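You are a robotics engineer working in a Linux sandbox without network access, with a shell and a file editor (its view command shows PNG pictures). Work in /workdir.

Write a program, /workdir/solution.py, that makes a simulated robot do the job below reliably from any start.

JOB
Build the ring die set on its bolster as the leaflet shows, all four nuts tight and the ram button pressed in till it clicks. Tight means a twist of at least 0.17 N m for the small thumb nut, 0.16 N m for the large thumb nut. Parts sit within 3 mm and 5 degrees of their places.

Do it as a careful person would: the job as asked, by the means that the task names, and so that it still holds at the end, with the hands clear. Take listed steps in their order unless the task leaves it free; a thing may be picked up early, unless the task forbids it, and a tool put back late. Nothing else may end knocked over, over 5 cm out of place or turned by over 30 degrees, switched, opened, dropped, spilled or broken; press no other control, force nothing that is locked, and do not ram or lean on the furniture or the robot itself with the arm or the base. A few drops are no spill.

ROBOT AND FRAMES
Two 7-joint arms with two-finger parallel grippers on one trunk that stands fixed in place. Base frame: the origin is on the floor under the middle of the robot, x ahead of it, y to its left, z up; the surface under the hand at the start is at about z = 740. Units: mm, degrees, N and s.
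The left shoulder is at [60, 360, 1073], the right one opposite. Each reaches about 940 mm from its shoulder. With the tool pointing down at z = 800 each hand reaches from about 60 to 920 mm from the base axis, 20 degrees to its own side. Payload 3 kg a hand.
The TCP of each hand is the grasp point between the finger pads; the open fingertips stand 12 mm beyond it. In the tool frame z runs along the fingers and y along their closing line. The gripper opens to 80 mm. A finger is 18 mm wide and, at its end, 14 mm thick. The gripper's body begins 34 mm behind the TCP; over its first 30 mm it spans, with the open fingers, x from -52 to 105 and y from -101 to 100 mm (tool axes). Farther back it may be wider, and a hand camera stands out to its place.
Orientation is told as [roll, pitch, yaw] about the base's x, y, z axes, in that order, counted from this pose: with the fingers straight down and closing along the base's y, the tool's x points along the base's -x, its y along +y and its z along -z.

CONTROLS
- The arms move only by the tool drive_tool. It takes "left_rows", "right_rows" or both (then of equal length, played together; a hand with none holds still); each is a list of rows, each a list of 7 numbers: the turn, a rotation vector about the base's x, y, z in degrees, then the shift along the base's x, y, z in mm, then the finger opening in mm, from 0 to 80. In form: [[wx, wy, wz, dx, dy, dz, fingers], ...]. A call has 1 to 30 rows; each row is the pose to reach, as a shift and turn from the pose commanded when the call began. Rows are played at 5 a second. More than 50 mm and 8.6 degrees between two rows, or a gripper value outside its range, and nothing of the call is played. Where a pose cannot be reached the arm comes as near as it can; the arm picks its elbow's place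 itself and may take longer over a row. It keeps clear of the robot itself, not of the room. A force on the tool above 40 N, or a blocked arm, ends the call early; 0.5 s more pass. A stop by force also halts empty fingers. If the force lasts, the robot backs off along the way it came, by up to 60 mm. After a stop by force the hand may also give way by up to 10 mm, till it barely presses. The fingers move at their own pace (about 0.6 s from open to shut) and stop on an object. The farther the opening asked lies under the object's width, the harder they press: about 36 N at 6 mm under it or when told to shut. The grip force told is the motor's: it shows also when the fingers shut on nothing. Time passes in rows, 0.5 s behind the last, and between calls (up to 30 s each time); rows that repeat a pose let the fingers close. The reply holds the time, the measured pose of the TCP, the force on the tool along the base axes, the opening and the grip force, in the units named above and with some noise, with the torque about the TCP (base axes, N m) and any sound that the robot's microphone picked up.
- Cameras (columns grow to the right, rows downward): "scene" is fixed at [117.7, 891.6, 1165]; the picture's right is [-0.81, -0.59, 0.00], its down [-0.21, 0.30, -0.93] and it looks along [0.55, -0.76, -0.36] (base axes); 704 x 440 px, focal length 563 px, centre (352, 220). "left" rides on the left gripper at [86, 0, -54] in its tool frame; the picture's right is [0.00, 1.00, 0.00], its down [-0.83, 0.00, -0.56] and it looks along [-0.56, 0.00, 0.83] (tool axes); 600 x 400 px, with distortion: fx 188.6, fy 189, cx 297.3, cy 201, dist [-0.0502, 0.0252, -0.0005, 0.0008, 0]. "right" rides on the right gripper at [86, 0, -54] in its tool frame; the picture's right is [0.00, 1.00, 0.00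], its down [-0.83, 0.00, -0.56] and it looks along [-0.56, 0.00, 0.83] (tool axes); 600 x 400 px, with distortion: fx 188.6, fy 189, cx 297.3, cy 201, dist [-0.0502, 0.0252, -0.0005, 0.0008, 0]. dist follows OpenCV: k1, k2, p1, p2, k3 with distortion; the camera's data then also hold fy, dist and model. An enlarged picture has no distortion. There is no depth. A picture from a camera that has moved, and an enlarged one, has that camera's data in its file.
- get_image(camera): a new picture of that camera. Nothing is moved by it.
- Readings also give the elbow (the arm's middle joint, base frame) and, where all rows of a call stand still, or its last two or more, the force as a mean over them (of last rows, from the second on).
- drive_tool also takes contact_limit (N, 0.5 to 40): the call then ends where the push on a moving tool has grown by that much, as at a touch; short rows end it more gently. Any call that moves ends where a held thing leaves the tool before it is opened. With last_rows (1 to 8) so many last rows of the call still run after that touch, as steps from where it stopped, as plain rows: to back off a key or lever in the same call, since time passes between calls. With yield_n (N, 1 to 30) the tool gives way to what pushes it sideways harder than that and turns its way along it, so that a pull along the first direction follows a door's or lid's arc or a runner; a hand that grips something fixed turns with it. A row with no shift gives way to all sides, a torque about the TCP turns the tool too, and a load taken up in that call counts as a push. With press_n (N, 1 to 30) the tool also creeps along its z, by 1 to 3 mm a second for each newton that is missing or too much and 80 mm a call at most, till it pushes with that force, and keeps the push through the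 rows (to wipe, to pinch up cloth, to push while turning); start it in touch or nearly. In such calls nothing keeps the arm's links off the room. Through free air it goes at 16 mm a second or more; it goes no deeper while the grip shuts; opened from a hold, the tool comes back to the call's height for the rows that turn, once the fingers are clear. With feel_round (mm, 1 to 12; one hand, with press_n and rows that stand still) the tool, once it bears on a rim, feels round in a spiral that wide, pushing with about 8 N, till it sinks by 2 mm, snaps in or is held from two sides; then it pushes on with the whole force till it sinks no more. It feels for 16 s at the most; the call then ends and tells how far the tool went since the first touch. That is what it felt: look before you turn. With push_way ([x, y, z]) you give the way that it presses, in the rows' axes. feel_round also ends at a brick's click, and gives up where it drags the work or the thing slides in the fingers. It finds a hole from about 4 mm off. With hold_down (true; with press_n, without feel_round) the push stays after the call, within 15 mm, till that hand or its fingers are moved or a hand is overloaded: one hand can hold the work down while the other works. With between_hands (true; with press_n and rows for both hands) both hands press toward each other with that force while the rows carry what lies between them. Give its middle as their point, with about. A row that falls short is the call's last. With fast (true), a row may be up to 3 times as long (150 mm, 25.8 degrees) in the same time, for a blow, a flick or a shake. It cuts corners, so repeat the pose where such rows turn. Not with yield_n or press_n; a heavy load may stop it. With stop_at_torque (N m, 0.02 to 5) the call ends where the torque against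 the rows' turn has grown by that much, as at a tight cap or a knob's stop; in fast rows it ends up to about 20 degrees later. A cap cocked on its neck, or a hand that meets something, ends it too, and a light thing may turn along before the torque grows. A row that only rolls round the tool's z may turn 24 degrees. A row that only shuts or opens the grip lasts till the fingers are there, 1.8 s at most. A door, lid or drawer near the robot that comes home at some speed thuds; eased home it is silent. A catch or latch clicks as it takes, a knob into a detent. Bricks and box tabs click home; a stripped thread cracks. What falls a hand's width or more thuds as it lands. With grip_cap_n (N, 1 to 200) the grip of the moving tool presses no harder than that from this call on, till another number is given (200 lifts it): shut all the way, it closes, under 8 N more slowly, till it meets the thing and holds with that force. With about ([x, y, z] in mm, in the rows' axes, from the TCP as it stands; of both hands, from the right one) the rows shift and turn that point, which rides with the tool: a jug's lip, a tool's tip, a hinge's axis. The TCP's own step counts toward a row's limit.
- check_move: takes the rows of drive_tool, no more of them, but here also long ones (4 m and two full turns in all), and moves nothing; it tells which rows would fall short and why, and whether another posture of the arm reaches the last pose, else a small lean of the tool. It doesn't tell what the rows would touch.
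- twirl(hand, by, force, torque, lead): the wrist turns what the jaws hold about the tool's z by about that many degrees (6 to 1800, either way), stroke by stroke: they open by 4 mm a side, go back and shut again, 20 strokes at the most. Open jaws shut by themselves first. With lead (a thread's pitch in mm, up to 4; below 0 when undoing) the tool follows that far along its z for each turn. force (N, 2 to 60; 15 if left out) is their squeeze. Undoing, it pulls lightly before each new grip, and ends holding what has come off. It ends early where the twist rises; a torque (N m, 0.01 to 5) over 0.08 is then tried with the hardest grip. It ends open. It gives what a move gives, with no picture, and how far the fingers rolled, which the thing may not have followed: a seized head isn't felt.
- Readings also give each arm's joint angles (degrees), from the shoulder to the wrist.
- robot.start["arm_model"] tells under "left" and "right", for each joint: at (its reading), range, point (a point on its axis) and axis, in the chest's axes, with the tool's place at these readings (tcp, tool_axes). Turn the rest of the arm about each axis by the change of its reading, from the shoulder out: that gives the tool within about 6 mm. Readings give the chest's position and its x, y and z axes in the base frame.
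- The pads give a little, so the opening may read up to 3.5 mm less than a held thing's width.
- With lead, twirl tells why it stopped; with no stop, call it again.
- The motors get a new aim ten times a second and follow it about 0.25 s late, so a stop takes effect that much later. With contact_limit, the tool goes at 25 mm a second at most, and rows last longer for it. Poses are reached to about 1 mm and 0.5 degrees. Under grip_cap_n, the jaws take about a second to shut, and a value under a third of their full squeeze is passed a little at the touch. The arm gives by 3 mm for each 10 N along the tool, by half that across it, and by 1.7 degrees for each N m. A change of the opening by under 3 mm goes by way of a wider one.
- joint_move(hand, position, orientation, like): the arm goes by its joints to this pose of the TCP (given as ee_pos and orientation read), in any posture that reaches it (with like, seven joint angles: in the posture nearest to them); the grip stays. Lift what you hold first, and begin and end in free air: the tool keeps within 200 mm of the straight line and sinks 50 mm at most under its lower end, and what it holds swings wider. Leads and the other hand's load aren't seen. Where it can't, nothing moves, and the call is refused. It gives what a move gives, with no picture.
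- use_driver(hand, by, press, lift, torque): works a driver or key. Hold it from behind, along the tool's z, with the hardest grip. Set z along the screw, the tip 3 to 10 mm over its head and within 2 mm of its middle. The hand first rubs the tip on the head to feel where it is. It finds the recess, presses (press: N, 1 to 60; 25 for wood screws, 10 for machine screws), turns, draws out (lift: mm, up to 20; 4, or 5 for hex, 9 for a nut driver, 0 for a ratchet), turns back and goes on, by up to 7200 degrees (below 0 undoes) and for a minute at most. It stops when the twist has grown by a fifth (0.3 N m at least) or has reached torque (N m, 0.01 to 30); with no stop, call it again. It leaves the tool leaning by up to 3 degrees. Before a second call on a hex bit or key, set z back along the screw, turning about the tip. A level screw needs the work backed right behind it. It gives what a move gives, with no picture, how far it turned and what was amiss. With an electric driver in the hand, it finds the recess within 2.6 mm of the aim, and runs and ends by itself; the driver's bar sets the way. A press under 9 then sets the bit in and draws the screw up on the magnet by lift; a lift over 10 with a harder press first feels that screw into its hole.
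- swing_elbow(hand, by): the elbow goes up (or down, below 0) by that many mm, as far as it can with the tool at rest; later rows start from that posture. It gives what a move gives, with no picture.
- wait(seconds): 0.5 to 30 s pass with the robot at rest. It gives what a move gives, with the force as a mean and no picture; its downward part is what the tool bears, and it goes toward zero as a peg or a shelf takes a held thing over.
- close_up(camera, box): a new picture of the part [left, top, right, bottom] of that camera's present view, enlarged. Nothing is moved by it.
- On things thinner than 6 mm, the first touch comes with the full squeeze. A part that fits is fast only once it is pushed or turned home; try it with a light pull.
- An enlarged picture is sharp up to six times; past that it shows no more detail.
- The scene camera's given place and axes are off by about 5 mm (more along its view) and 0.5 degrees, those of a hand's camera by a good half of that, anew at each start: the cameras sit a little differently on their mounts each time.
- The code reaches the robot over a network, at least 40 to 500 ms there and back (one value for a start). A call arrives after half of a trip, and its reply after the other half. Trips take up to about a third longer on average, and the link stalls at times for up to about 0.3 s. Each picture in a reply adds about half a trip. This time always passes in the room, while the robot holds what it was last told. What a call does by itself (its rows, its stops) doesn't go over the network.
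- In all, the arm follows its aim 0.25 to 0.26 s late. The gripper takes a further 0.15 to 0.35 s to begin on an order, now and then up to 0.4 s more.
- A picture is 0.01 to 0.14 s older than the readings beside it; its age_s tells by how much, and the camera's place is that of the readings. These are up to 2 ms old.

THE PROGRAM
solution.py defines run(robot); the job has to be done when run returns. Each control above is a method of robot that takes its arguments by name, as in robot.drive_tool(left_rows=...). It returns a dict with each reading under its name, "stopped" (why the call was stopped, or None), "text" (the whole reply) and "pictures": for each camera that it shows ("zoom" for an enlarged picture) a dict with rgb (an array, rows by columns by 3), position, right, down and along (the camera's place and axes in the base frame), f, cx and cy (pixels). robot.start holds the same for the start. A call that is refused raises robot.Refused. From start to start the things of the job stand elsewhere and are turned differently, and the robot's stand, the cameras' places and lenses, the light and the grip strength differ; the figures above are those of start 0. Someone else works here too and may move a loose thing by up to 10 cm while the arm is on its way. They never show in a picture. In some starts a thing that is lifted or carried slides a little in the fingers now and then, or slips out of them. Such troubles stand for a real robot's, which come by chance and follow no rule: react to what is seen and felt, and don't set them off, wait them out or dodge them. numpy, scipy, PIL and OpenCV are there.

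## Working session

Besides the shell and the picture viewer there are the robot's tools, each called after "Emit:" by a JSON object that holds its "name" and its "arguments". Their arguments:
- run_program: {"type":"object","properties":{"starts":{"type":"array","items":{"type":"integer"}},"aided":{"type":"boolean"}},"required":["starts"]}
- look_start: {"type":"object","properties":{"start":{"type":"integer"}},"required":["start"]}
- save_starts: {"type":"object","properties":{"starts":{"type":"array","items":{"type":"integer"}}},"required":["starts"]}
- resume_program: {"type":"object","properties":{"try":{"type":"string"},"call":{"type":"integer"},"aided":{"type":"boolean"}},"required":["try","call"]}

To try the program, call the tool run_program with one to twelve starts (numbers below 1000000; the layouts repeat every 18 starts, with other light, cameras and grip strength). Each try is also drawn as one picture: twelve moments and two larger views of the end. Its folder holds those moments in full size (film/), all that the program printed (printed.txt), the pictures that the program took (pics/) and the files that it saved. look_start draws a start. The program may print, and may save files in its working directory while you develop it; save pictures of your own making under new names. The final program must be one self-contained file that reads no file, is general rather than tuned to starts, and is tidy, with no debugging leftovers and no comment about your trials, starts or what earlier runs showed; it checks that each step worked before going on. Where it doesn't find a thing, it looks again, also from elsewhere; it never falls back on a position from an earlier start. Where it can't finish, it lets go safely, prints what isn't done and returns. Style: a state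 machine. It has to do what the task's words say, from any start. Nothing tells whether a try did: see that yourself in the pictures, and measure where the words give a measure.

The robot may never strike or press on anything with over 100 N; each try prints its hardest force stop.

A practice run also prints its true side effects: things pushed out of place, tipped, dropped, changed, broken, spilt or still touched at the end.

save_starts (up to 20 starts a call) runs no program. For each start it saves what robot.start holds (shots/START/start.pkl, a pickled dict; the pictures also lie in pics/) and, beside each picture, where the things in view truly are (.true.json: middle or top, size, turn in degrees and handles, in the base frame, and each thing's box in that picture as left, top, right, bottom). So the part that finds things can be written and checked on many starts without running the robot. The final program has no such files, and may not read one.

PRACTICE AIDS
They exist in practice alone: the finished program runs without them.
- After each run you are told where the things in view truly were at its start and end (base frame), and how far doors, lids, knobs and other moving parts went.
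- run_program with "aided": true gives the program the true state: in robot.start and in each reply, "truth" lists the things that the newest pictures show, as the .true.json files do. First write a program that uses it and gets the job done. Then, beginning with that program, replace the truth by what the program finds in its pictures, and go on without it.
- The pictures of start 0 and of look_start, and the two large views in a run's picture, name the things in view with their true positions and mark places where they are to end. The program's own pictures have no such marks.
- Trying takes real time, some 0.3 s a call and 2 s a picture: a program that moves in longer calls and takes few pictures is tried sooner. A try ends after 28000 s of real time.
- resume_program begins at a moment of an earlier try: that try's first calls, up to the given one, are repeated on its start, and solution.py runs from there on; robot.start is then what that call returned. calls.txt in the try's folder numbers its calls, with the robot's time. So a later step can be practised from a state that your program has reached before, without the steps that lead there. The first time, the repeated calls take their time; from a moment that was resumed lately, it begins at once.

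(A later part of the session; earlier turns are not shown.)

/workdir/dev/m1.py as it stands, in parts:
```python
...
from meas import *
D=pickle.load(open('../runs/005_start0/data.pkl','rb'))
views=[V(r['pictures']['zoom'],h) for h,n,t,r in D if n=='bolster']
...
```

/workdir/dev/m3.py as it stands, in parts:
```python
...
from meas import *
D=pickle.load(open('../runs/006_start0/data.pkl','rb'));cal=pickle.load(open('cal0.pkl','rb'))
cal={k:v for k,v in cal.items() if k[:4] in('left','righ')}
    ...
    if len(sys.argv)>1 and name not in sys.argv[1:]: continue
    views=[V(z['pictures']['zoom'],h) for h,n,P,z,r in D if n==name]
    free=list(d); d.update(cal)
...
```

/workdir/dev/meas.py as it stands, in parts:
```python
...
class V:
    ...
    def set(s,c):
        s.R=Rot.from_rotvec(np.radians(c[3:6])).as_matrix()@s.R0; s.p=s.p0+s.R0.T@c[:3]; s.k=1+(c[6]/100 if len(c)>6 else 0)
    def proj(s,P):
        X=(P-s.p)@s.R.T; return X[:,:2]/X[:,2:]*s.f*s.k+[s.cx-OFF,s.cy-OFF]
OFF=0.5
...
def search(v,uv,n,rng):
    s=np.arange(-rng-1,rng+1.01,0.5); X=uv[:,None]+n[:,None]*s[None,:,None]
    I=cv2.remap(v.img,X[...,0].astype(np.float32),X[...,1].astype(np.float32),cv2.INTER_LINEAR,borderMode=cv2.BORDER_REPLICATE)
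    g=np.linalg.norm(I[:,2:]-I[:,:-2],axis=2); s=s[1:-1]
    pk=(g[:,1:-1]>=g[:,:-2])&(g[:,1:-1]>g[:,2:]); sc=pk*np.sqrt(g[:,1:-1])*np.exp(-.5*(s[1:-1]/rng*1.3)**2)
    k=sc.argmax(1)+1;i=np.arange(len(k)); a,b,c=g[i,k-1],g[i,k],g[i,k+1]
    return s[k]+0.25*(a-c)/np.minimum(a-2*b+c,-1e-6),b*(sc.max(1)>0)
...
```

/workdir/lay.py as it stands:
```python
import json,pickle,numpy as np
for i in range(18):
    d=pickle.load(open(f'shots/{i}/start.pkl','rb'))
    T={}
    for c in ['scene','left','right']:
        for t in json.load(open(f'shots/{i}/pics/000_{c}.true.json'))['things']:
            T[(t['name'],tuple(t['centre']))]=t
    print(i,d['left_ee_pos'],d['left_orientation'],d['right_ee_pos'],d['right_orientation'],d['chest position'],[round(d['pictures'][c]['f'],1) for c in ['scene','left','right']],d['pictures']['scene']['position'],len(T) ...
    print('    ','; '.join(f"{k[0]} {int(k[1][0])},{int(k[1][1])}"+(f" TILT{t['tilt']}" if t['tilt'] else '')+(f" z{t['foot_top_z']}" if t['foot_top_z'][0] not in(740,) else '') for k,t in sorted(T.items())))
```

View /workdir/pics/m.png

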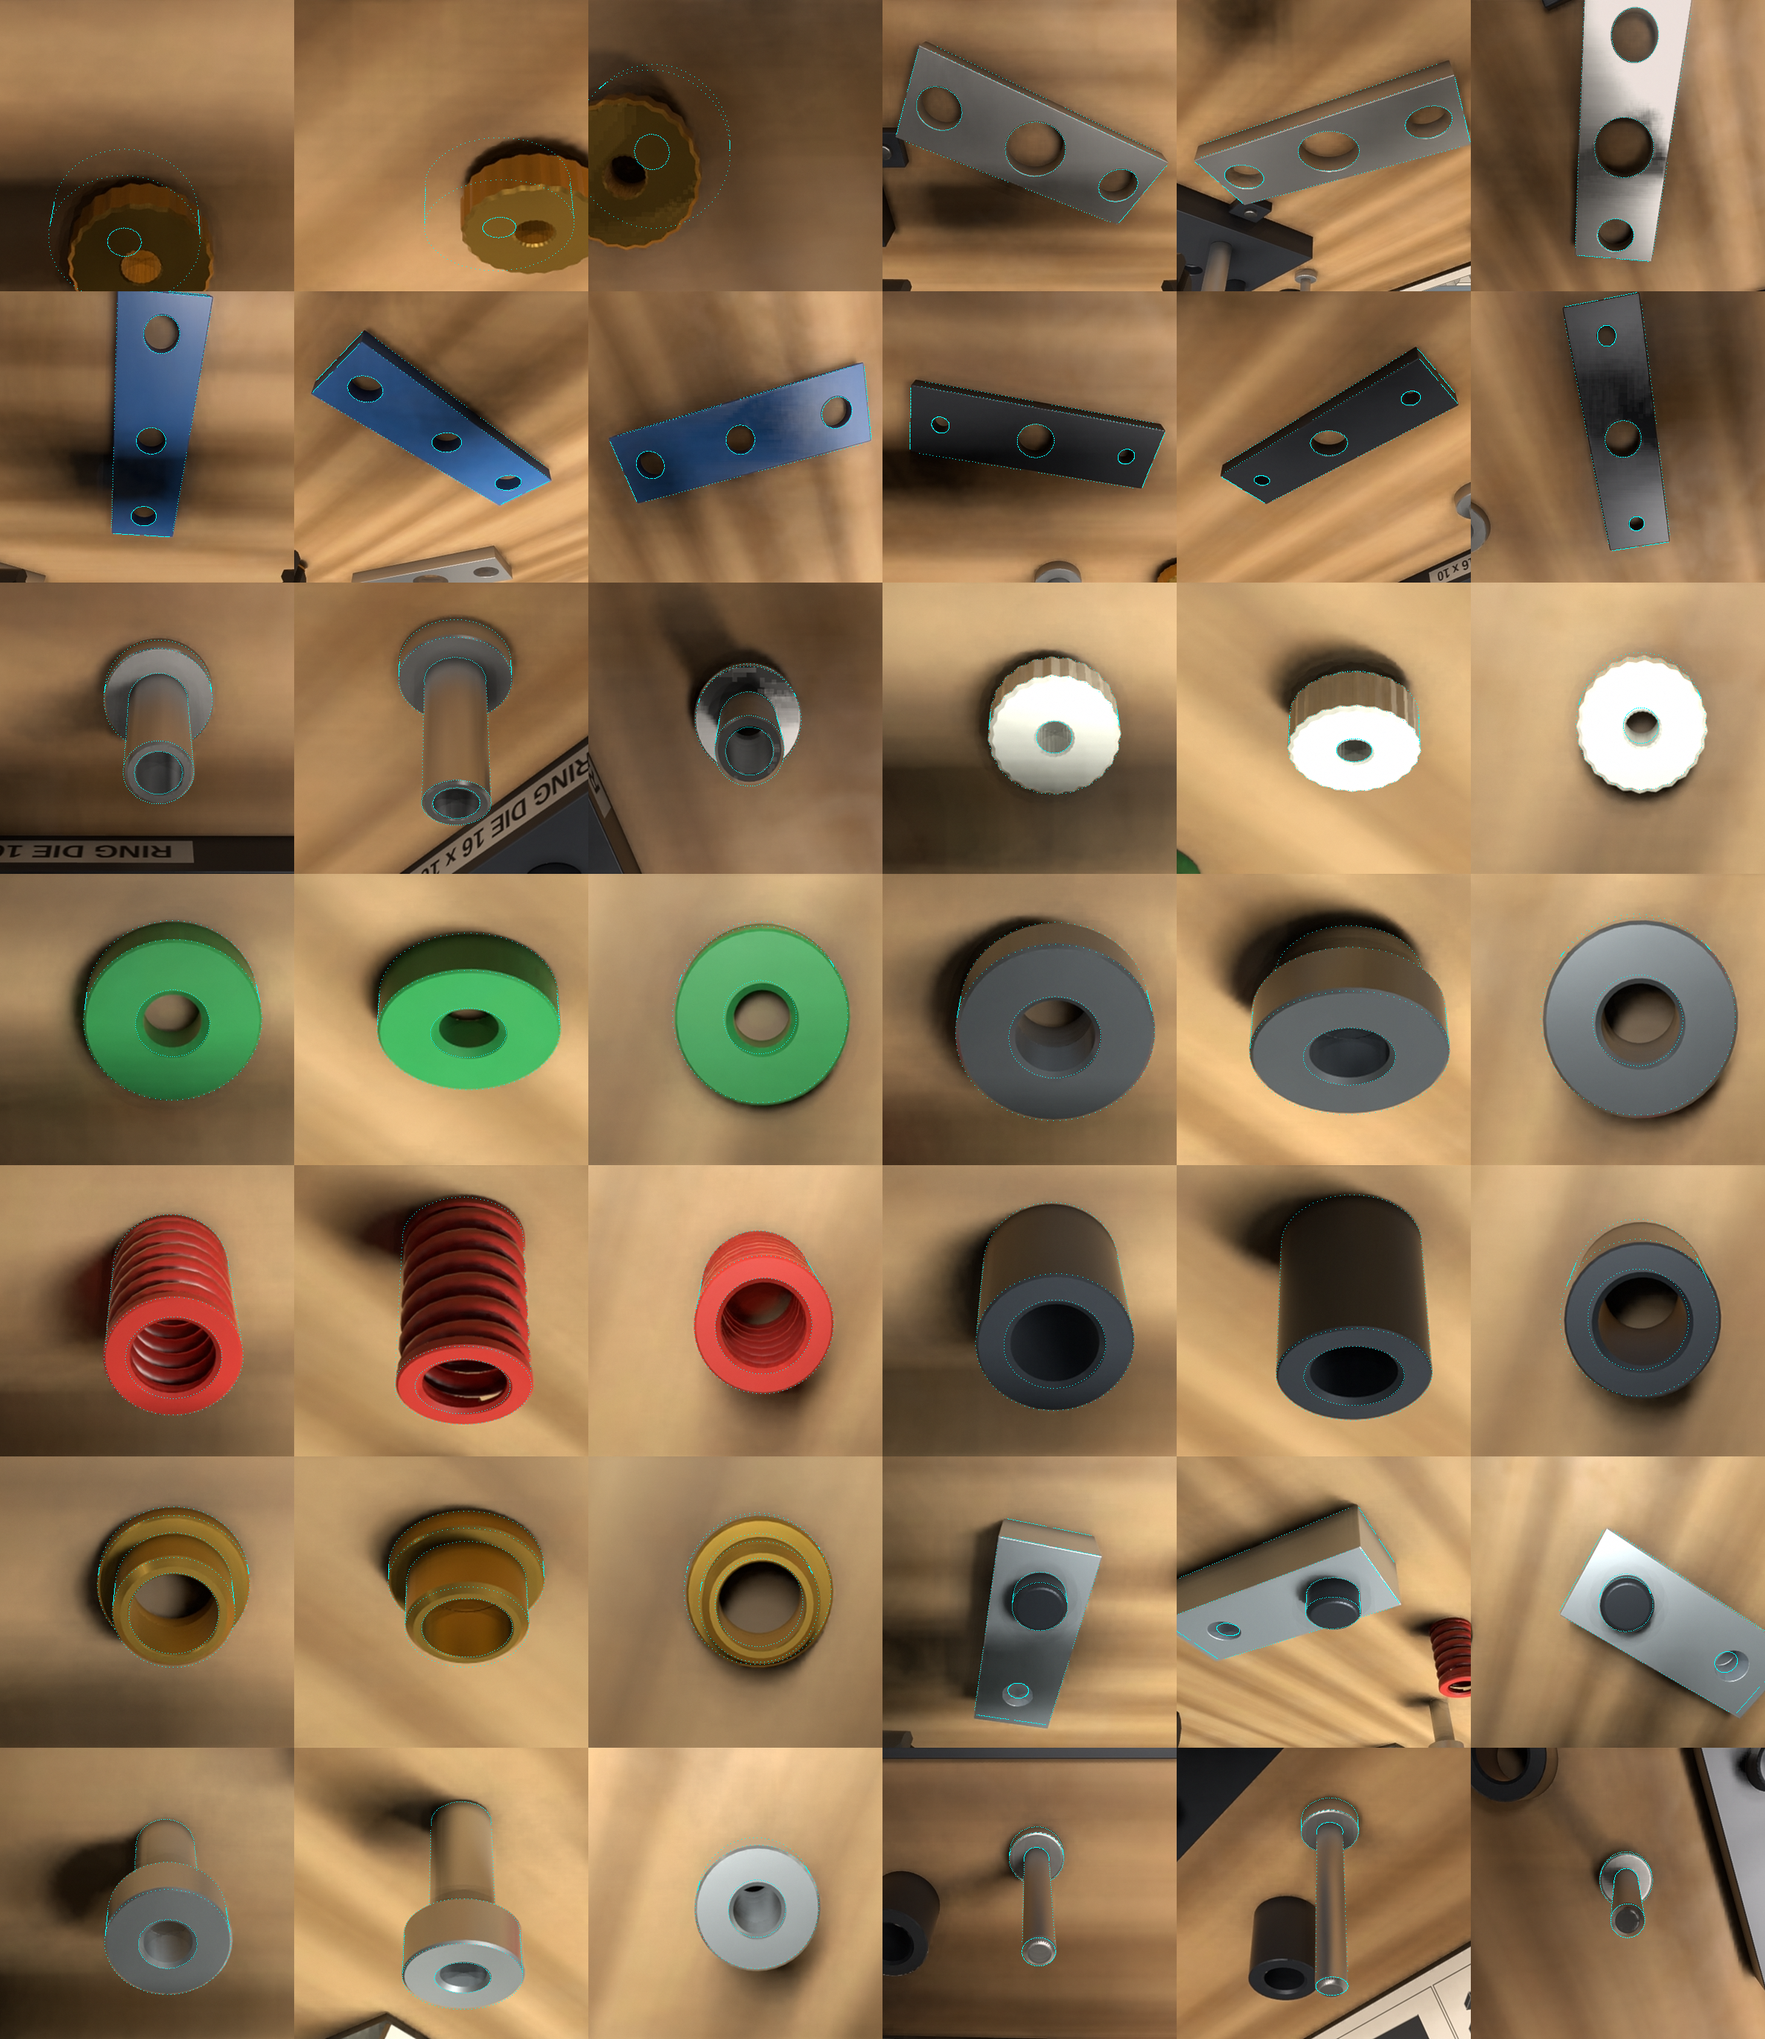

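```bash
cd /workdir/dev; cat > a_head.py <<'E'
"""Builds the ring die set on its bolster, in the order of the leaflet.

Lengths are in mm, angles in degrees, places in the robot's base frame.  Heights
called "level" count from the bench top.
"""
import itertools
from dataclasses import dataclass, field
from enum import Enum, auto

import cv2
import numpy as np
from scipy import fft, ndimage
from scipy.spatial.transform import Rotation

BENCH = 740.0
X, Y, UP = np.eye(3)


def turn(vector):
    """Rotation matrix of a rotation vector in degrees."""
    return Rotation.from_rotvec(np.asarray(vector, float), degrees=True).as_matrix()


def turn_vector(matrix):
    return Rotation.from_matrix(matrix).as_rotvec(degrees=True)


def unit(vector):
    return vector / max(np.linalg.norm(vector), 1e-9)


def heading(vector):
    return np.degrees(np.arctan2(vector[1], vector[0]))


def angle_between(a, b):
    return np.degrees(np.arccos(np.clip(unit(a) @ unit(b), -1, 1)))


class Pose:
    """A rigid placement: axes R (as columns) and origin p."""

    def __init__(self, p=(0, 0, 0), R=np.eye(3)):
        self.p, self.R = np.array(p, float), np.array(R, float)

    def __call__(self, points):
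        return np.asarray(points, float) @ self.R.T + self.p

    def __matmul__(self, other):
        return Pose(self(other.p), self.R @ other.R)

    def inverse(self):
        return Pose(-self.R.T @ self.p, self.R.T)

    def shifted(self, shift):
        return Pose(self.p + shift, self.R)

    def turned(self, vector, about):
        R = turn(vector)
        return Pose(about + R @ (self.p - about), R @ self.R)

    @property
    def axis(self):
        return self.R[:, 2]

    @property
    def level(self):
        return self.p[2] - BENCH


def standing(x, y, level=0.0, yaw=0.0):
    return Pose((x, y, BENCH + level), turn(UP * yaw))


E
cat > b_shape.py <<'E'
# ---------------------------------------------------------------- shapes

class Shape:
    """Upright cylinders (x, y, r, z0, z1), boxes (x, y, hx, hy, z0, z1) and rims of holes (x, y, r, z)."""

    def __init__(self, cylinders=(), boxes=(), rims=()):
        self.cylinders, self.boxes, self.rims = list(cylinders), list(boxes), list(rims)
        self.height = max(b[-1] for b in self.cylinders + self.boxes)
        self.radius = max([np.hypot(x, y) + r for x, y, r, *_ in self.cylinders]
                          + [np.hypot(abs(x) + hx, abs(y) + hy) for x, y, hx, hy, *_ in self.boxes])

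    def sharp_edges(self, spacing):
        """Points and tangents of the edges that do not depend on the viewpoint."""
        circles = self.rims + [(x, y, r, z) for x, y, r, *ends in self.cylinders for z in ends]
        pieces = [circle_points(*c, spacing) for c in circles]
        for x, y, hx, hy, *ends in self.boxes:
            corners = [(x + hx, y + hy), (x - hx, y + hy), (x - hx, y - hy), (x + hx, y - hy)]
            pieces += [line_points((*corners[i - 1], z), (*corners[i], z), spacing)
                       for i in range(4) for z in ends]
        return [np.vstack(column) for column in zip(*pieces)]

    def edges(self, eye, spacing):
        """Points and tangents of all edges and outlines that can be seen from eye."""
        pieces = [self.sharp_edges(spacing)]
        for x, y, r, z0, z1 in self.cylinders:
            offset = eye[:2] - (x, y)
            if np.linalg.norm(offset) > r:
                spread = np.arccos(r / np.linalg.norm(offset))
                for a in np.radians(heading(offset)) + np.array([spread, -spread]):
                    foot = (x + r * np.cos(a), y + r * np.sin(a))
                    pieces.append(line_points((*foot, z0), (*foot, z1), spacing))
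        points, tangents = (np.vstack(column) for column in zip(*pieces))
        seen = ~self.hides(eye, points)
        return points[seen], tangents[seen]

    def hides(self, eye, points, grow=-0.15):
        """Which of the points lie behind this shape as seen from eye."""
        ray = eye - points
        ray[np.abs(ray) < 1e-9] = 1e-9

        def slab(axis, low, high):
            a, b = ((bound - points[:, axis]) / ray[:, axis] for bound in (low - grow, high + grow))
            return np.minimum(a, b), np.maximum(a, b)

        def crosses(*spans):
            enter, leave = zip(*spans)
            return np.maximum(np.max(enter, 0), 0) < np.minimum(np.min(leave, 0), 1)

        hidden = np.zeros(len(points), bool)
        for x, y, r, z0, z1 in self.cylinders:
            q = points[:, :2] - (x, y)
            a, b = (ray[:, :2] ** 2).sum(1), (q * ray[:, :2]).sum(1)
            root = np.sqrt(np.maximum(b * b - a * ((q * q).sum(1) - (r + grow) ** 2), 0))
            hidden |= crosses(((-b - root) / a, (-b + root) / a), slab(2, z0, z1))
        for x, y, hx, hy, z0, z1 in self.boxes:
            hidden |= crosses(slab(0, x - hx, x + hx), slab(1, y - hy, y + hy), slab(2, z0, z1))
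        return hidden

    def distance(self, points):
        """Distance of each point from the shape, below zero inside."""
        nearest = np.full(len(points), np.inf)
        px, py, pz = points.T
        gaps = [(np.hypot(px - x, py - y) - r, np.maximum(z0 - pz, pz - z1))
                for x, y, r, z0, z1 in self.cylinders]
        gaps += [(np.abs(px - x) - hx, np.abs(py - y) - hy, np.maximum(z0 - pz, pz - z1))
                 for x, y, hx, hy, z0, z1 in self.boxes]
        for gap in map(np.array, gaps):
            outside = np.sqrt((np.maximum(gap, 0) ** 2).sum(0))
            nearest = np.minimum(nearest, outside + np.minimum(gap.max(0), 0))
        return nearest


def circle_points(x, y, r, z, spacing):
    a = np.linspace(0, 2 * np.pi, max(12, int(2 * np.pi * r / spacing)), endpoint=False)
    return (np.c_[x + r * np.cos(a), y + r * np.sin(a), np.full(len(a), z)],
            np.c_[-np.sin(a), np.cos(a), np.zeros(len(a))])


def line_points(start, end, spacing):
    start, end = np.array(start, float), np.array(end, float)
    count = max(1, int(np.linalg.norm(end - start) / spacing))
    share = (np.arange(count)[:, None] + 0.5) / count
    return start + share * (end - start), np.tile(unit(end - start), (count, 1))


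E
cat > m4.py <<'E'
import pickle,sys
exec(open('a_head.py').read()+open('b_shape.py').read())
import meas
from meas import V,search
def bol(ph=121.,th=141.5):
    cyl=[];box=[(0,0,68,85,0,20)]
    for s in(1,-1):
        cyl+=[(0,s*58,8,20,ph),(0,s*58,3.85,ph,th),(s*46,0,8.8,20,38),(s*46,0,2.8,38,61)];box.append((0,s*96,12,11,0,8))
    return Shape(cyl,box,[(0,0,11.6,20)])
D=pickle.load(open('../runs/005_start0/data.pkl','rb'))
S=bol()
def rows(v,pose,rng):
    P,T=S.edges(pose.inverse()(v.p),2.5);W=pose(P);uv=v.proj(W);tt=v.proj(W+.1*T@pose.R.T)-uv;n=np.c_[-tt[:,1],tt[:,0]]/np.linalg.norm(tt,axis=1)[:,None]
    off,g=search(v,uv,n,rng);ok=(g>5)&(uv>3).all(1)&(uv<np.array(v.rgb.shape[1::-1])-4).all(1)
    Xc=(W-v.p)@v.R.T; G=np.c_[n,-(n*Xc[:,:2]).sum(1)/Xc[:,2]]*v.f/Xc[:,2:]
    Gw=G@v.R
    Jo=np.c_[Gw,np.radians(np.cross(W-pose.p,Gw))];Jc=np.c_[-G,np.radians(np.cross(Xc,G))]
    w=np.minimum(g,30)/30/(1+(off/max(.5,rng/4))**2)*ok
    return Jo,Jc,off,w
cal=pickle.load(open('cal0.pkl','rb'))
for OFF in(0.5,):
  meas.OFF=OFF
  for hand in('left','right'):
    views=[V(r['pictures']['zoom'],h) for h,n,t,r in D if n=='bolster' and h==hand]
    c=np.array([cal[hand+str(i)] for i in range(6)]);pose=standing(666,134.2,0,-.15)
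    for rng in(4,3,2,2,2,2,2,2,2,2,2,2):
        A=[];b=[];w=[]
        for v in views:
            v.set(c);Jo,Jc,off,ww=rows(v,pose,rng);A.append(np.c_[Jo[:,[0,1,5]],Jc]);b.append(off);w.append(ww)
        A=np.vstack(A);b=np.concatenate(b);w=np.concatenate(w);d=np.linalg.solve(A.T@(A*w[:,None]),A.T@(b*w))
        pose=Pose(pose.p+[d[0],d[1],0],turn(UP*d[2])@pose.R);c+=d[3:]
    print(hand,pose.p.round(2),round(heading(pose.R[:,0]),2),c.round(2),np.median(np.abs(b[w>0.2])))
    for v in views:
        q=pose
        for rng in(2,2,2,2,2,2,2):
            Jo,Jc,off,w=rows(v,q,rng);A=Jo[:,[0,1,2,5]];d=np.linalg.solve(A.T@(A*w[:,None]),A.T@(off*w));q=Pose(q.p+d[:3],turn(UP*d[3])@q.R)
        print('   ',(q.p-pose.p).round(2),turn_vector(q.R@pose.R.T).round(2),np.median(np.abs(off[w>.2])).round(2))
E
time python3 m4.py
```

```text
left [666.29 134.42 740.  ] -0.09 [-2.11  1.24 -0.12 -0.1   0.07 -0.05] 0.27141382545232773
    [ 0.15  0.03 -0.18] [ 0.    0.   -0.05] 0.23
    [-0.27 -0.02 -0.21] [0.   0.   0.08] 0.22
    [-0.01  0.06  0.31] [0.   0.   0.03] 0.17
    [-0.33 -0.07  0.4 ] [ 0.    0.   -0.01] 0.19
    [ 0.04 -0.03 -0.06] [0.   0.   0.11] 0.29
    [ 0.12 -0.08 -0.4 ] [ 0.    0.   -0.05] 0.24
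    [ 0.13 -0.24 -0.  ] [0. 0. 0.] 0.25
    [0.07 0.28 0.08] [ 0.    0.   -0.04] 0.16
    [-0.05 -0.02 -0.12] [0.   0.   0.06] 0.18
right [665.51 133.84 740.  ] -0.27 [-3.36  2.28  1.04  0.    0.37 -0.12] 0.32886239141225815
    [ 0.01  0.25 -0.07] [ 0.    0.   -0.04] 0.25
    [ 0.03  0.32 -0.65] [0.   0.   0.05] 0.26
    [-0.11  0.16  0.16] [0.   0.   0.04] 0.17
    [-0.17 -0.22 -0.28] [0.   0.   0.02] 0.27
    [ 0.02  0.16 -1.15] [ 0.    0.   -0.05] 0.3
    [ 0.28 -0.37 -0.2 ] [0.   0.   0.04] 0.24
    [0.07 0.12 0.3 ] [0.   0.   0.03] 0.26
real	0m5.525s
user	0m5.327s
sys	0m0.516s
```

Emit:
{"name": "save_starts", "arguments": {"starts": [18,35,53]}}

```text
shots/18: start.pkl, pics/000_scene.true.json, pics/000_right.true.json, pics/000_left.true.json
shots/35: start.pkl, pics/000_scene.true.json, pics/000_right.true.json, pics/000_left.true.json
shots/53: start.pkl, pics/000_scene.true.json, pics/000_right.true.json, pics/000_left.true.json
```

```bash
cd /workdir; sed -i 's/for i in range(18)/for i in [0,18,17,35,53]/' lay.py; python3 lay.py | cut -c1-330
```

```text
0 [523.9, 224.7, 1092.1] [0.0, 0.0, 0.0] [554.5, -218.8, 1055.0] [0.0, 0.0, 0.0] [0.0, -0.1, 1072.8] [562.6, 188.6, 188.6] [ 117.7  891.6 1165. ] 16
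     clamp strap 449,154; core rod 774,157; die plate 663,322; die spring 724,-150; die spring 746,5; guide bush 634,0; guide bush 642,-312; lower punch 550,169; pressure pad 585,-55; ram button 737,-255 z[760.0, 781.0]; ring die 685,-74; small thumb nut 504,-71; stop collar 609,-209; stop collar 797,100; top plate 540,490; uppe
18 [578.2, 285.5, 1094.7] [0.0, 0.0, 0.0] [523.8, -242.1, 1117.8] [0.0, 0.0, -0.1] [0.0, -0.0, 1072.9] [484.4, 188.6, 188.6] [ 485.8  996.1 1212.3] 16
     clamp strap 449,154; core rod 774,157; die plate 663,322; die spring 724,-150; die spring 746,5; guide bush 634,0; guide bush 642,-312; lower punch 550,169; pressure pad 585,-55; ram button 737,-255 z[760.0, 781.0]; ring die 685,-74; small thumb nut 504,-71; stop collar 609,-209; stop collar 797,100; top plate 540,490; uppe
17 [502.5, 180.5, 1125.3] [0.0, 0.0, 0.0] [453.2, -341.0, 1066.4] [0.0, 0.0, 0.0] [-0.0, 0.2, 1073.0] [604.4, 188.6, 188.6] [  74.8  896.4 1111.5] 16
     clamp strap 828,402; core rod 959,-308; die plate 439,123; die spring 440,-398; die spring 477,-190; guide bush 488,-50; guide bush 674,-103; lower punch 801,-24; pressure pad 801,81; ram button 732,-260 z[760.0, 781.0]; ring die 746,-460; small thumb nut 733,-339; stop collar 416,-66; stop collar 722,-395; top plate 590,33
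35 [538.1, 171.2, 1060.6] [0.0, 0.0, -0.1] [491.7, -243.5, 1047.6] [0.0, 0.0, 0.0] [0.2, -0.0, 1073.1] [579.0, 188.6, 188.6] [ 187.   947.2 1138. ] 16
     clamp strap 828,402; core rod 959,-309; die plate 439,123; die spring 440,-398; die spring 477,-190; guide bush 488,-50; guide bush 674,-103; lower punch 801,-25; pressure pad 801,81; ram button 732,-260 z[760.0, 781.0]; ring die 746,-461; small thumb nut 733,-339; stop collar 416,-66; stop collar 722,-395; top plate 590,33
53 [602.6, 185.4, 1055.3] [0.0, 0.0, 0.0] [513.3, -252.2, 1049.0] [0.0, 0.0, 0.0] [-0.2, 0.0, 1072.9] [604.4, 188.6, 188.6] [ -45.8 1227.8 1144.9] 16
     clamp strap 828,402; core rod 959,-309; die plate 439,123; die spring 440,-398; die spring 477,-190; guide bush 488,-50; guide bush 674,-103; lower punch 801,-25; pressure pad 801,81; ram button 732,-260 z[760.0, 781.0]; ring die 746,-461; small thumb nut 733,-339; stop collar 416,-66; stop collar 722,-395; top plate 590,33
```

```bash
cd /workdir; cat > solution.py <<'E'
import numpy as np, pickle, time, cv2
from scipy.spatial.transform import Rotation as Rot
R0=np.diag([-1.,1,-1])
def ori(rpy): return Rot.from_euler('xyz',rpy,degrees=True).as_matrix()@R0
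def box_for(pic,P,half):
    d=np.array(P)-pic['position']; X=np.array([d@pic['right'],d@pic['down'],d@pic['along']])
    K=np.array([[pic['f'],0,pic['cx']],[0,pic.get('fy',pic['f']),pic['cy']],[0,0,1]])
    uv=cv2.projectPoints(X[None],np.zeros(3),np.zeros(3),K,np.array(pic.get('dist',[0,0,0,0,0]),float))[0].ravel()
    h=half*pic['f']/X[2]*np.linalg.norm(X)/X[2]
    H,W=pic['rgb'].shape[:2]
    return [int(max(0,uv[0]-h)),int(max(0,uv[1]-h)),int(min(W,uv[0]+h)),int(min(H,uv[1]+h))]
def run(robot):
    out=[]
    def snap(hand,r,name,P,half):
        pic=dict(robot.start['pictures'][hand]); R=ori(r[hand+'_orientation']); 
        pic['position']=np.array(r[hand+'_ee_pos'])+R@[86,0,-54]; pic['right']=R@[0,1,0];pic['down']=R@[-.826,0,-.564];pic['along']=R@[-.564,0,.826]
        z=robot.close_up(camera=hand,box=box_for(pic,P,half)); out.append((hand,name,P,z,r))
    B=np.array([666,134,790.])
    for hand in ['right','left']:
        cp=np.array(robot.start[hand+'_ee_pos']);cR=ori(robot.start[hand+'_orientation'])
        robot.joint_move(hand='left' if hand=='right' else 'right',position=[400,550 if hand=='right' else -500,1050],orientation=[0,0,0])
        for dp,o in [([0,0,170],[0,0,0]),([0,0,170],[0,0,80]),([0,0,170],[0,0,150]),([0,0,170],[0,0,-60]),([-80,0,140],[0,-20,0]),([-20,-20,260],[0,0,40]),([0,0,130],[0,0,40]),([0,0,130],[0,0,0])]:
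            o=np.array(o,float)
            if hand=='left': o[2]*=-1
            p=B+dp;R=ori(o); w=Rot.from_matrix(R@cR.T).as_rotvec(degrees=True)
            if abs(w[2])>100 and w[2]*(1 if hand=='right' else -1)>0: w=w-360*w/np.linalg.norm(w)
            n=int(max(np.linalg.norm(p-cp)/35,np.linalg.norm(w)/8,2))+1
            rows=[[*(w*k/n),*((p-cp)*k/n),80] for k in range(1,n+1)]
            r=robot.drive_tool(**{hand+'_rows':np.array(rows).tolist()});cp,cR=p,R
            def show(r): print(hand,r['time'],(np.array(r[hand+'_ee_pos'])-p).round(1),Rot.from_matrix(ori(r[hand+'_orientation'])@R.T).as_rotvec(degrees=True).round(1),r[hand+'_ft_force'],r[hand+'_moment'],r[hand+'_joint angles'],r['stopped'])
            print(dp,o);show(r)
            snap(hand,r,'a',B,105)
            r=robot.wait(seconds=0.5);show(r)
            r=robot.wait(seconds=1);show(r)
            snap(hand,r,'b',B,105)
        print(r['text'])
    pickle.dump(out,open('data.pkl','wb'))
E
```

```text
(no output)
```

Emit:
{"name": "run_program", "arguments": {"starts": [0,18]}}

```text
start 0: the program crashed; ended at 71 s after 59 calls; force stops 0; side effects: none; picture: runs/008_start0/film.png
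truly, at the start (base frame, mm): core rod middle [774.0, 157.0, 779.0], turned 131.0 degrees; pressure pad middle [585.0, -55.0, 745.0], turned -176.0 degrees; lower punch middle [550.0, 169.0, 765.0], turned 115.0 degrees; clamp strap middle [449.0, 154.0, 744.0], turned -10.0 degrees; die spring middle [724.0, -150.0, 761.0], turned 67.0 degrees; guide bush middle [642.0, -312.0, 748.0], turned -84.0 degrees; stop collar middle [797.0, 100.0, 757.0], turned -147.0 degrees; die spring middle [746.0, 5.0, 761.0], turned 35.0 degrees; guide bush middle [634.0, 0.0, 748.0], turned 70.0 degrees; stop collar middle [609.0, -209.0, 757.0], turned 107.0 degrees; die plate middle [663.0, 322.0, 746.0], turned 65.0 degrees; ring die middle [685.0, -74.0, 752.0], turned 17.0 degrees; top plate middle [540.0, 490.0, 745.0], turned -5.0 degrees; upper punch middle [787.0, -53.0, 764.0], turned -87.0 degrees; ram button middle [737.0, -255.0, 771.0], turned 169.0 degrees; small thumb nut middle [504.0, -71.0, 748.0], turned 63.0 degrees
truly, at the end (base frame, mm): core rod middle [774.0, 157.0, 779.0], turned 131.0 degrees; pressure pad middle [585.0, -55.0, 745.0], turned -176.0 degrees; lower punch middle [550.0, 169.0, 765.0], turned 115.0 degrees; clamp strap middle [449.0, 154.0, 744.0], turned -10.0 degrees; die spring middle [724.0, -150.0, 761.0], turned 67.0 degrees; guide bush middle [642.0, -312.0, 748.0], turned -84.0 degrees; stop collar middle [797.0, 100.0, 757.0], turned -147.0 degrees; die spring middle [746.0, 5.0, 761.0], turned 35.0 degrees; guide bush middle [634.0, 0.0, 748.0], turned 70.0 degrees; stop collar middle [609.0, -209.0, 757.0], turned 107.0 degrees; die plate middle [663.0, 322.0, 746.0], turned 65.0 degrees; ring die middle [685.0, -74.0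, 752.0], turned 17.0 degrees; top plate middle [540.0, 490.0, 745.0], turned -5.0 degrees; upper punch middle [787.0, -53.0, 764.0], turned -87.0 degrees; ram button middle [737.0, -255.0, 771.0], turned 169.0 degrees; small thumb nut middle [504.0, -71.0, 748.0], turned 63.0 degrees
rce: [0.4, 0.3, -0.3]
right_mean force: [0.2, -0.08, 0.01]
right_moment: [-0.02, 0.04, 0.02]
right_finger_gap: 80.0
right_finger_force: 0.0
right_joint angles: [33.7, 55.2, 9.9, 56.2, -8.5, 69.3, 42.4]
right_elbow: [306.1, -178.6, 1188.3]
chest position: [0.0, -0.1, 1072.8]
chest axes: [[1.0, 0.0, 0.0], [0.0, 1.0, 0.0], [0.0, 0.0, 1.0]]
[0, 0, 170] [ 0.  0. -0.]
left 51.5 [-125.2  322.7  -42.3] [ 0.   0.2 -0.1] [-0.4, 0.0, -0.3] [-0.01, -0.02, -0.03] [1.4, 4.5, -12.6, 138.7, 1.6, 37.2, -12.6] None
left 52.7 [-125.2  322.7  -42.7] [-0.1  0.1 -0.1] [0.0, 0.3, -0.1] [0.02, 0.03, -0.01] [1.3, 4.4, -12.6, 138.8, 1.7, 37.0, -12.7] None
left 54.3 [-125.2  322.7  -42.6] [-0.1  0.1 -0.1] [0.6, 0.4, -0.9] [0.02, -0.03, 0.0] [1.3, 4.4, -12.6, 138.8, 1.7, 37.0, -12.7] None
[0, 0, 170] [  0.   0. -80.]
left 57.2 [-123.7  325.1  -41.9] [ 0.1  0.2 -0.2] [-0.4, 0.2, -0.4] [-0.02, 0.02, -0.01] [-3.0, 4.6, -8.6, 138.3, 0.9, 37.4, -92.4] None
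left 58.4 [-123.7  325.   -41.8] [0.1 0.2 0.1] [0.5, -0.6, 0.2] [0.02, -0.02, 0.0] [-2.9, 4.6, -8.6, 138.3, 0.9, 37.4, -92.2] None
left 60.0 [-123.7  325.   -41.8] [0.1 0.2 0.1] [0.3, 0.2, 0.0] [0.0, 0.02, 0.01] [-2.9, 4.6, -8.6, 138.3, 0.9, 37.4, -92.2] None
[0, 0, 170] [   0.    0. -150.]
left 62.5 [-123.5  325.4  -41.8] [ 0.1  0.  -0.1] [0.3, 0.6, 0.5] [0.02, 0.02, 0.02] [-6.7, 4.5, -4.9, 138.4, 0.5, 37.1, -162.1] None
left 63.7 [-123.7  325.8  -42.2] [0.1 0.1 0.1] [0.0, -0.3, 0.2] [0.0, 0.01, -0.01] [-6.7, 4.5, -5.0, 138.4, 0.5, 37.1, -161.9] None
left 65.2 [-123.7  325.8  -42.2] [0.1 0.1 0.1] [-0.7, 0.2, 0.5] [0.01, 0.05, -0.02] [-6.7, 4.5, -5.0, 138.4, 0.5, 37.1, -161.9] None
[0, 0, 170] [ 0.  0. 60.]
left 71.3 [-123.7  324.7  -41.2] [ 0.3 -0.1  0.1] [0.5, -0.6, -0.7] [-0.02, 0.0, -0.04] [2.3, 4.5, -13.7, 138.5, 1.4, 37.0, 47.6] None
Traceback (most recent call last):
  File "solution.py", line 32, in run
    snap(hand,r,'a',B,105)
    ~~~~^^^^^^^^^^^^^^^^^^
  File "solution.py", line 17, in snap
    z=robot.close_up(camera=hand,box=box_for(pic,P,half)); out.append((hand,name,P,z,r))
Refused: -6502 is not a number from 0 to 600

start 18: the program crashed; ended at 75 s after 59 calls; force stops 0; side effects: none; picture: runs/008_start18/film.png
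truly, at the start (base frame, mm): core rod middle [774.0, 157.0, 779.0], turned 131.0 degrees; pressure pad middle [585.0, -55.0, 745.0], turned -176.0 degrees; lower punch middle [550.0, 169.0, 765.0], turned 115.0 degrees; clamp strap middle [449.0, 154.0, 744.0], turned -10.0 degrees; die spring middle [724.0, -150.0, 761.0], turned 67.0 degrees; guide bush middle [642.0, -312.0, 748.0], turned -84.0 degrees; stop collar middle [797.0, 100.0, 757.0], turned -147.0 degrees; die spring middle [746.0, 5.0, 761.0], turned 35.0 degrees; guide bush middle [634.0, 0.0, 748.0], turned 70.0 degrees; stop collar middle [609.0, -209.0, 757.0], turned 107.0 degrees; die plate middle [663.0, 322.0, 746.0], turned 65.0 degrees; ring die middle [685.0, -74.0, 752.0], turned 17.0 degrees; top plate middle [540.0, 490.0, 745.0], turned -5.0 degrees; upper punch middle [787.0, -53.0, 764.0], turned -87.0 degrees; ram button middle [737.0, -255.0, 771.0], turned 169.0 degrees; small thumb nut middle [504.0, -71.0, 748.0], turned 63.0 degrees
truly, at the end (base frame, mm): core rod middle [774.0, 157.0, 779.0], turned 131.0 degrees; pressure pad middle [585.0, -55.0, 745.0], turned -176.0 degrees; lower punch middle [550.0, 169.0, 765.0], turned 115.0 degrees; clamp strap middle [449.0, 154.0, 744.0], turned -10.0 degrees; die spring middle [724.0, -150.0, 761.0], turned 67.0 degrees; guide bush middle [642.0, -312.0, 748.0], turned -84.0 degrees; stop collar middle [797.0, 100.0, 757.0], turned -147.0 degrees; die spring middle [746.0, 5.0, 761.0], turned 35.0 degrees; guide bush middle [634.0, 0.0, 748.0], turned 70.0 degrees; stop collar middle [609.0, -209.0, 757.0], turned 107.0 degrees; die plate middle [663.0, 322.0, 746.0], turned 65.0 degrees; ring die middle [685.0, -74.0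, 752.0], turned 17.0 degrees; top plate middle [540.0, 490.0, 745.0], turned -5.0 degrees; upper punch middle [787.0, -53.0, 764.0], turned -87.0 degrees; ram button middle [737.0, -255.0, 771.0], turned 169.0 degrees; small thumb nut middle [504.0, -71.0, 748.0], turned 63.0 degrees

right_mean force: [0.03, -0.05, -0.15]
right_moment: [-0.01, 0.0, 0.02]
right_finger_gap: 80.1
right_finger_force: 0.1
right_joint angles: [32.0, 55.4, 12.9, 56.3, -11.2, 69.3, 43.4]
right_elbow: [309.5, -181.0, 1187.8]
chest position: [0.0, -0.0, 1072.9]
chest axes: [[1.0, 0.0, 0.0], [0.0, 1.0, 0.0], [0.0, 0.0, 1.0]]
[0, 0, 170] [ 0.  0. -0.]
left 53.9 [-179.3  263.6  -43.1] [0.1 0.  0.2] [0.4, -0.7, 0.6] [0.0, -0.03, 0.01] [3.7, -4.8, -8.9, 150.5, -1.5, 34.2, -3.7] None
left 55.3 [-179.5  264.1  -43. ] [ 0.  -0.1  0.1] [0.0, -0.1, -0.6] [0.0, 0.0, 0.01] [3.6, -4.9, -8.9, 150.6, -1.4, 34.1, -4.0] None
left 56.9 [-179.5  264.1  -43.1] [ 0.  -0.1  0.1] [0.0, -0.1, 0.3] [0.04, 0.01, 0.02] [3.6, -4.9, -8.9, 150.6, -1.4, 34.1, -4.0] None
[0, 0, 170] [  0.   0. -80.]
left 59.9 [-178.4  264.4  -45.1] [-0.1  0.1 -0.3] [0.1, 1.0, 0.6] [0.04, 0.0, -0.01] [7.4, -4.4, -12.8, 150.3, -1.5, 34.1, -84.3] None
left 61.2 [-178.3  264.4  -45.1] [-0.1  0.1 -0. ] [0.3, -0.3, -0.5] [0.01, -0.01, 0.0] [7.4, -4.4, -12.7, 150.3, -1.5, 34.1, -84.1] None
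left 62.8 [-178.3  264.4  -45.1] [-0.1  0.1 -0. ] [-1.0, 0.0, -0.1] [0.0, 0.01, 0.01] [7.4, -4.4, -12.7, 150.3, -1.5, 34.1, -84.1] None
[0, 0, 170] [   0.    0. -150.]
left 65.4 [-178.3  264.6  -44.7] [-0.   0.1  0. ] [-0.5, 0.4, -0.1] [0.03, 0.0, -0.02] [10.6, -4.5, -16.0, 150.3, -2.2, 34.2, -153.6] None
left 66.7 [-178.6  264.7  -44.4] [-0.1  0.1  0.1] [-0.2, 0.2, -0.1] [-0.01, 0.0, -0.02] [10.6, -4.6, -16.0, 150.3, -2.2, 34.2, -153.5] None
left 68.3 [-178.6  264.7  -44.4] [-0.1  0.1  0.1] [-0.6, 0.6, 0.2] [-0.02, 0.0, 0.0] [10.6, -4.6, -16.0, 150.3, -2.2, 34.2, -153.5] None
[0, 0, 170] [ 0.  0. 60.]
left 74.5 [-178.5  264.4  -44.6] [-0.  -0.1  0.3] [-0.2, 0.1, -0.4] [-0.01, 0.0, 0.0] [-0.8, -4.4, -4.4, 150.4, -0.5, 34.0, 55.5] None
Traceback (most recent call last):
  File "solution.py", line 32, in run
    snap(hand,r,'a',B,105)
    ~~~~^^^^^^^^^^^^^^^^^^
  File "solution.py", line 17, in snap
    z=robot.close_up(camera=hand,box=box_for(pic,P,half)); out.append((hand,name,P,z,r))
Refused: -144 is not a number from 0 to 600
```

```bash
cd /workdir; ls runs; cat runs/007*/printed.txt | cut -c1-160 | head -90
```

```text
002_start0
003_start0
004_start0
005_start0
006_start0
008_start0
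008_start18cat: 'runs/007*/printed.txt': No such file or directory
```

```bash
cd /workdir; grep -E '^(right [0-9]|\[)' runs/008_start0/printed.txt | cut -c1-160 | head -32; ls runs/008_start0/pics | head -12; cd dev; cat > m5.py <<'E'
exec(open('m4.py').read().split('cal=pickle')[0])
import glob,json
def load(f):
    p=json.load(open(f[:-3]+'json'));p['rgb']=cv2.imread(f)[...,::-1].copy();return p
for run in('008_start0','008_start18'):
  F=sorted(glob.glob(f'../runs/{run}/pics/*zoom.png'))[:16]
  allv=[V(load(f),'r') for f in F]; views=allv[1::2]
  c=np.zeros(6);pose=standing(666,134.2,0,-.15)
  for rng in(12,10,8,6,4,3,2,2,2,2,2,2,2,2,2,2):
        A=[];b=[];w=[]
        for v in views:
            v.set(c);Jo,Jc,off,ww=rows(v,pose,rng);A.append(np.c_[Jo[:,[0,1,5]],Jc]);b.append(off);w.append(ww)
        A=np.vstack(A);b=np.concatenate(b);w=np.concatenate(w);d=np.linalg.solve(A.T@(A*w[:,None]),A.T@(b*w))
        pose=Pose(pose.p+[d[0],d[1],0],turn(UP*d[2])@pose.R);c+=d[3:]
  print(pose.p.round(2),round(heading(pose.R[:,0]),2),c.round(2),np.median(np.abs(b[w>0.2])))
  for v in allv:
        q=pose;v.set(c)
        for rng in(3,2,2,2,2,2,2):
            Jo,Jc,off,w=rows(v,q,rng);A=Jo[:,[0,1,2,5]];d=np.linalg.solve(A.T@(A*w[:,None]),A.T@(off*w));q=Pose(q.p+d[:3],turn(UP*d[3])@q.R)
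        print('   ',(q.p-pose.p).round(2),turn_vector(q.R@pose.R.T).round(2)[2],np.median(np.abs(off[w>.2])).round(2))
E
python3 m5.py
```

```text
[0, 0, 170] [0. 0. 0.]
right 4.5 [-0.3 -0.1  1.9] [-0.1  0.1  0. ] [0.1, 0.6, 0.7] [-0.05, 0.0, 0.0] [33.4, 53.4, 11.0, 53.2, -9.2, 74.2, 42.5] None
right 5.7 [-0.2 -0.3  2.3] [0. 0. 0.] [0.3, 0.3, 0.7] [0.04, -0.04, -0.02] [33.3, 53.3, 11.0, 53.4, -9.2, 74.0, 42.6] None
right 7.3 [-0.2 -0.3  2.2] [0. 0. 0.] [-0.5, 0.0, 0.1] [-0.01, -0.01, -0.01] [33.3, 53.3, 11.0, 53.4, -9.2, 74.0, 42.6] None
[0, 0, 170] [ 0.  0. 80.]
right 10.2 [ 0.3  0.1 -1. ] [-0.1 -0.2  0.1] [0.3, 0.6, 0.0] [-0.01, -0.04, -0.02] [28.0, 55.1, 21.7, 52.9, -18.5, 74.8, -34.3] None
right 11.4 [ 0.4  0.2 -0.7] [-0.1 -0.2 -0.1] [-0.3, -0.3, -0.4] [0.01, 0.0, 0.0] [28.0, 55.0, 21.7, 52.9, -18.5, 74.8, -34.1] None
right 13.0 [ 0.4  0.2 -0.7] [-0.1 -0.2 -0.1] [0.1, 0.0, -0.3] [0.0, 0.0, 0.01] [28.0, 55.0, 21.7, 52.9, -18.5, 74.8, -34.1] None
[0, 0, 170] [  0.   0. 150.]
right 15.5 [-0.9  0.6  0. ] [-0.1 -0.2  0.2] [1.2, -0.2, -0.5] [-0.02, -0.02, -0.04] [23.8, 56.7, 30.6, 52.7, -26.2, 76.1, -101.7] None
right 16.7 [-0.6  0.3 -0.1] [-0.1 -0.2  0. ] [0.0, 0.5, 0.5] [-0.01, -0.01, 0.01] [23.8, 56.7, 30.5, 52.7, -26.1, 76.1, -101.5] None
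right 18.3 [-0.6  0.3 -0.1] [-0.1 -0.2  0. ] [0.6, 0.6, 1.1] [-0.01, 0.03, 0.02] [23.8, 56.7, 30.5, 52.7, -26.1, 76.1, -101.5] None
[0, 0, 170] [  0.   0. -60.]
right 24.4 [0.2 0.3 0.6] [-0.  -0.1 -0.2] [0.4, -0.3, 0.2] [-0.03, 0.03, 0.0] [37.8, 53.2, 2.6, 53.2, -2.2, 73.6, 100.2] None
right 25.5 [0.3 0.3 0.8] [-0.  -0.1  0. ] [-0.1, -0.2, 1.8] [-0.02, 0.01, -0.03] [37.8, 53.2, 2.6, 53.2, -2.3, 73.6, 100.0] None
right 27.1 [0.2 0.3 0.8] [-0.  -0.1  0. ] [-0.1, 0.5, 0.0] [0.0, -0.03, 0.02] [37.8, 53.2, 2.6, 53.2, -2.3, 73.6, 100.0] None
[-80, 0, 140] [  0. -20.   0.]
right 29.4 [0.4 0.6 1.7] [ 0.  -0.3  0.3] [-0.5, 0.5, -0.1] [0.0, 0.03, 0.0] [41.6, 32.9, 4.0, 96.7, -26.6, 38.6, 63.6] None
right 30.6 [0.7 0.5 1.7] [ 0.  -0.2  0.1] [0.5, 0.7, 0.1] [0.01, -0.01, 0.0] [41.6, 33.0, 4.0, 96.6, -26.5, 38.8, 63.6] None
right 32.2 [0.7 0.5 1.8] [ 0.  -0.2  0.1] [0.3, 0.0, -0.1] [0.0, 0.03, -0.01] [41.6, 33.0, 4.0, 96.6, -26.5, 38.8, 63.7] None
[-20, -20, 260] [ 0.  0. 40.]
right 34.1 [ 1.1 -1.1  0.9] [0.1 0.3 0.1] [-0.2, 0.0, 0.0] [-0.04, -0.04, 0.01] [28.1, 43.5, 18.2, 58.7, -12.3, 79.7, 3.7] None
right 35.3 [ 1.1 -0.9  1. ] [ 0.1  0.2 -0.1] [-0.2, 0.7, 0.3] [0.02, -0.01, 0.01] [28.3, 43.5, 18.1, 58.6, -12.4, 79.7, 4.0] None
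right 36.9 [ 1.1 -0.9  1. ] [ 0.1  0.2 -0.1] [1.3, -0.5, 0.7] [0.02, 0.0, -0.01] [28.3, 43.5, 18.1, 58.6, -12.4, 79.7, 4.0] None
[0, 0, 130] [ 0.  0. 40.]
right 38.5 [-0.9  0.4 -2.5] [ 0.   0.3 -0.1] [-0.2, -0.4, 0.3] [-0.03, 0.04, 0.04] [30.4, 56.1, 16.1, 56.0, -14.0, 69.8, 4.6] None
right 39.7 [-1.   0.3 -2.1] [ 0.1  0.2 -0.1] [0.7, -0.3, -0.1] [0.01, 0.0, -0.01] [30.4, 56.0, 16.1, 56.1, -14.0, 69.7, 4.6] None
right 41.3 [-1.   0.3 -2.1] [ 0.1  0.2 -0.1] [0.1, -0.7, 0.2] [0.03, 0.01, 0.01] [30.4, 56.0, 16.1, 56.1, -14.0, 69.7, 4.6] None
[0, 0, 130] [0. 0. 0.]
right 43.2 [-0.6  0.1  0.4] [ 0.1  0.1 -0.2] [-0.9, 0.3, -0.5] [0.02, 0.03, 0.04] [33.7, 55.1, 9.8, 56.2, -8.4, 69.3, 42.6] None
right 44.4 [-0.7  0.1  0. ] [ 0.1  0.2 -0. ] [0.5, -0.1, 1.0] [-0.02, -0.01, 0.02] [33.7, 55.2, 9.9, 56.2, -8.5, 69.3, 42.4] None
right 46.0 [-0.7  0.2  0.1] [ 0.1  0.1 -0. ] [0.4, 0.3, -0.3] [-0.02, 0.04, 0.02] [33.7, 55.2, 9.9, 56.2, -8.5, 69.3, 42.4] None
000_left.json
000_left.png
000_right.json
000_right.png
000_scene.json
000_scene.png
003_zoom.json
003_zoom.png
007_zoom.json
007_zoom.png
009_zoom.json
009_zoom.png
[665.54 133.76 740.  ] 1.01 [-4.52  1.24  0.48  0.24 -0.16  0.98] 0.2981032431125641
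    [-0.01  0.01  0.3 ] -0.1 0.3
    [-0.15  0.11  0.35] -0.07 0.29
    [-0.02 -0.    0.43] -0.13 0.26
    [-0.1  -0.13  0.19] -0.05 0.26
    [ 0.17 -0.15 -0.47] -0.0 0.3
    [-0.04 -0.02 -0.48] 0.05 0.33
    [-0.16  0.22  0.56] 0.07 0.27
    [-0.12  0.18  0.57] 0.01 0.26
    [0.2  0.43 0.09] 0.19 0.39
    [-0.22  0.54  0.11] 0.16 0.35
    [-0.01  0.56 -0.41] -0.04 0.29
    [ 0.    0.1  -0.32] 0.02 0.28
    [-0.35 -0.21  0.35] 0.07 0.31
    [-0.35 -0.18  0.14] 0.03 0.28
    [-0.36  0.34  0.32] -0.0 0.29
    [-0.18  0.3   0.16] -0.07 0.27
[664.15 135.44 740.  ] 0.22 [-1.31  1.35 -0.97  0.11 -0.26  0.44] 0.25771157443523407
    [-0.31  0.61 -0.37] -0.06 0.24
    [-0.06 -0.14 -0.12] -0.09 0.16
    [0.16 0.18 0.18] -0.14 0.25
    [0.08 0.05 0.11] -0.03 0.22
    [ 0.08 -0.17  0.4 ] 0.14 0.25
    [ 0.13 -0.19  0.36] 0.1 0.3
    [ 0.06 -0.06  0.05] 0.09 0.14
    [0.06 0.01 0.04] 0.04 0.14
    [-0.07 -0.14 -0.19] -0.0 0.24
    [-0.07 -0.11 -0.28] 0.06 0.19
    [ 0.56 -0.64 -0.58] -0.11 0.22
    [ 0.14  0.18 -0.44] 0.01 0.25
    [ 0.1   0.12 -0.59] 0.04 0.2
    [0.07 0.05 0.19] 0.0 0.21
    [ 0.09  0.11 -0.22] -0.01 0.21
    [-0.01  0.16 -0.13] -0.08 0.19
```

```bash
cd /workdir; cat > solution.py <<'E'
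import numpy as np
def run(robot):
    for hand,P in [('left',[600,250,1000]),('right',[620,0,1000])]:
        r=robot.joint_move(hand=hand,position=P,orientation=[0,0,0])
        P=np.array(P,float)
        def d(rows,**k):
            nonlocal r
            t=r['time'];r=robot.drive_tool(**{hand+'_rows':[[0,0,0,*map(float,x),80] for x in rows]},**k)
            print(hand,round(r['time']-t,1),np.round(rows[-1],1),(np.array(r[hand+'_ee_pos'])-P).round(1),r[hand+'_orientation'],r['stopped'])
        def fix(n):
            for i in range(n):
                e=P-r[hand+'_ee_pos']; d([e,e])
        print('zero');d([[0,0,0]]);d([[0,0,0]])
        print('long');P+=[0,0,-80];d([[0,0,-40],[0,0,-80]]);d([[0,0,0]]);fix(3)
        print('small steps')
        for s in ([.3,0,0],[.3,0,0],[-.5,0,0],[0,.5,0],[0,-1,0],[1,0,0]):
            P+=s;d([s,s])
        fix(1)
        print('descents')
        for k in range(3): P+=[0,0,-5];d([[0,0,-2.5],[0,0,-5],[0,0,-5]])
        for k in range(2): P+=[0,0,-12];d([[0,0,-2*j] for j in range(1,7)],contact_limit=5)
        print('up');P+=[0,0,40];d([[0,0,40]]);fix(2)
        print('slow side');P+=[30,0,0];d([[5*j,0,0] for j in range(1,7)]);fix(2)
        for k in range(3): P+=[0,0,-5];d([[0,0,-2.5],[0,0,-5],[0,0,-5]])
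        robot.joint_move(hand=hand,position=[400,550 if hand=='left' else -500,1050],orientation=[0,0,0])
E
```

```text
(no output)
```

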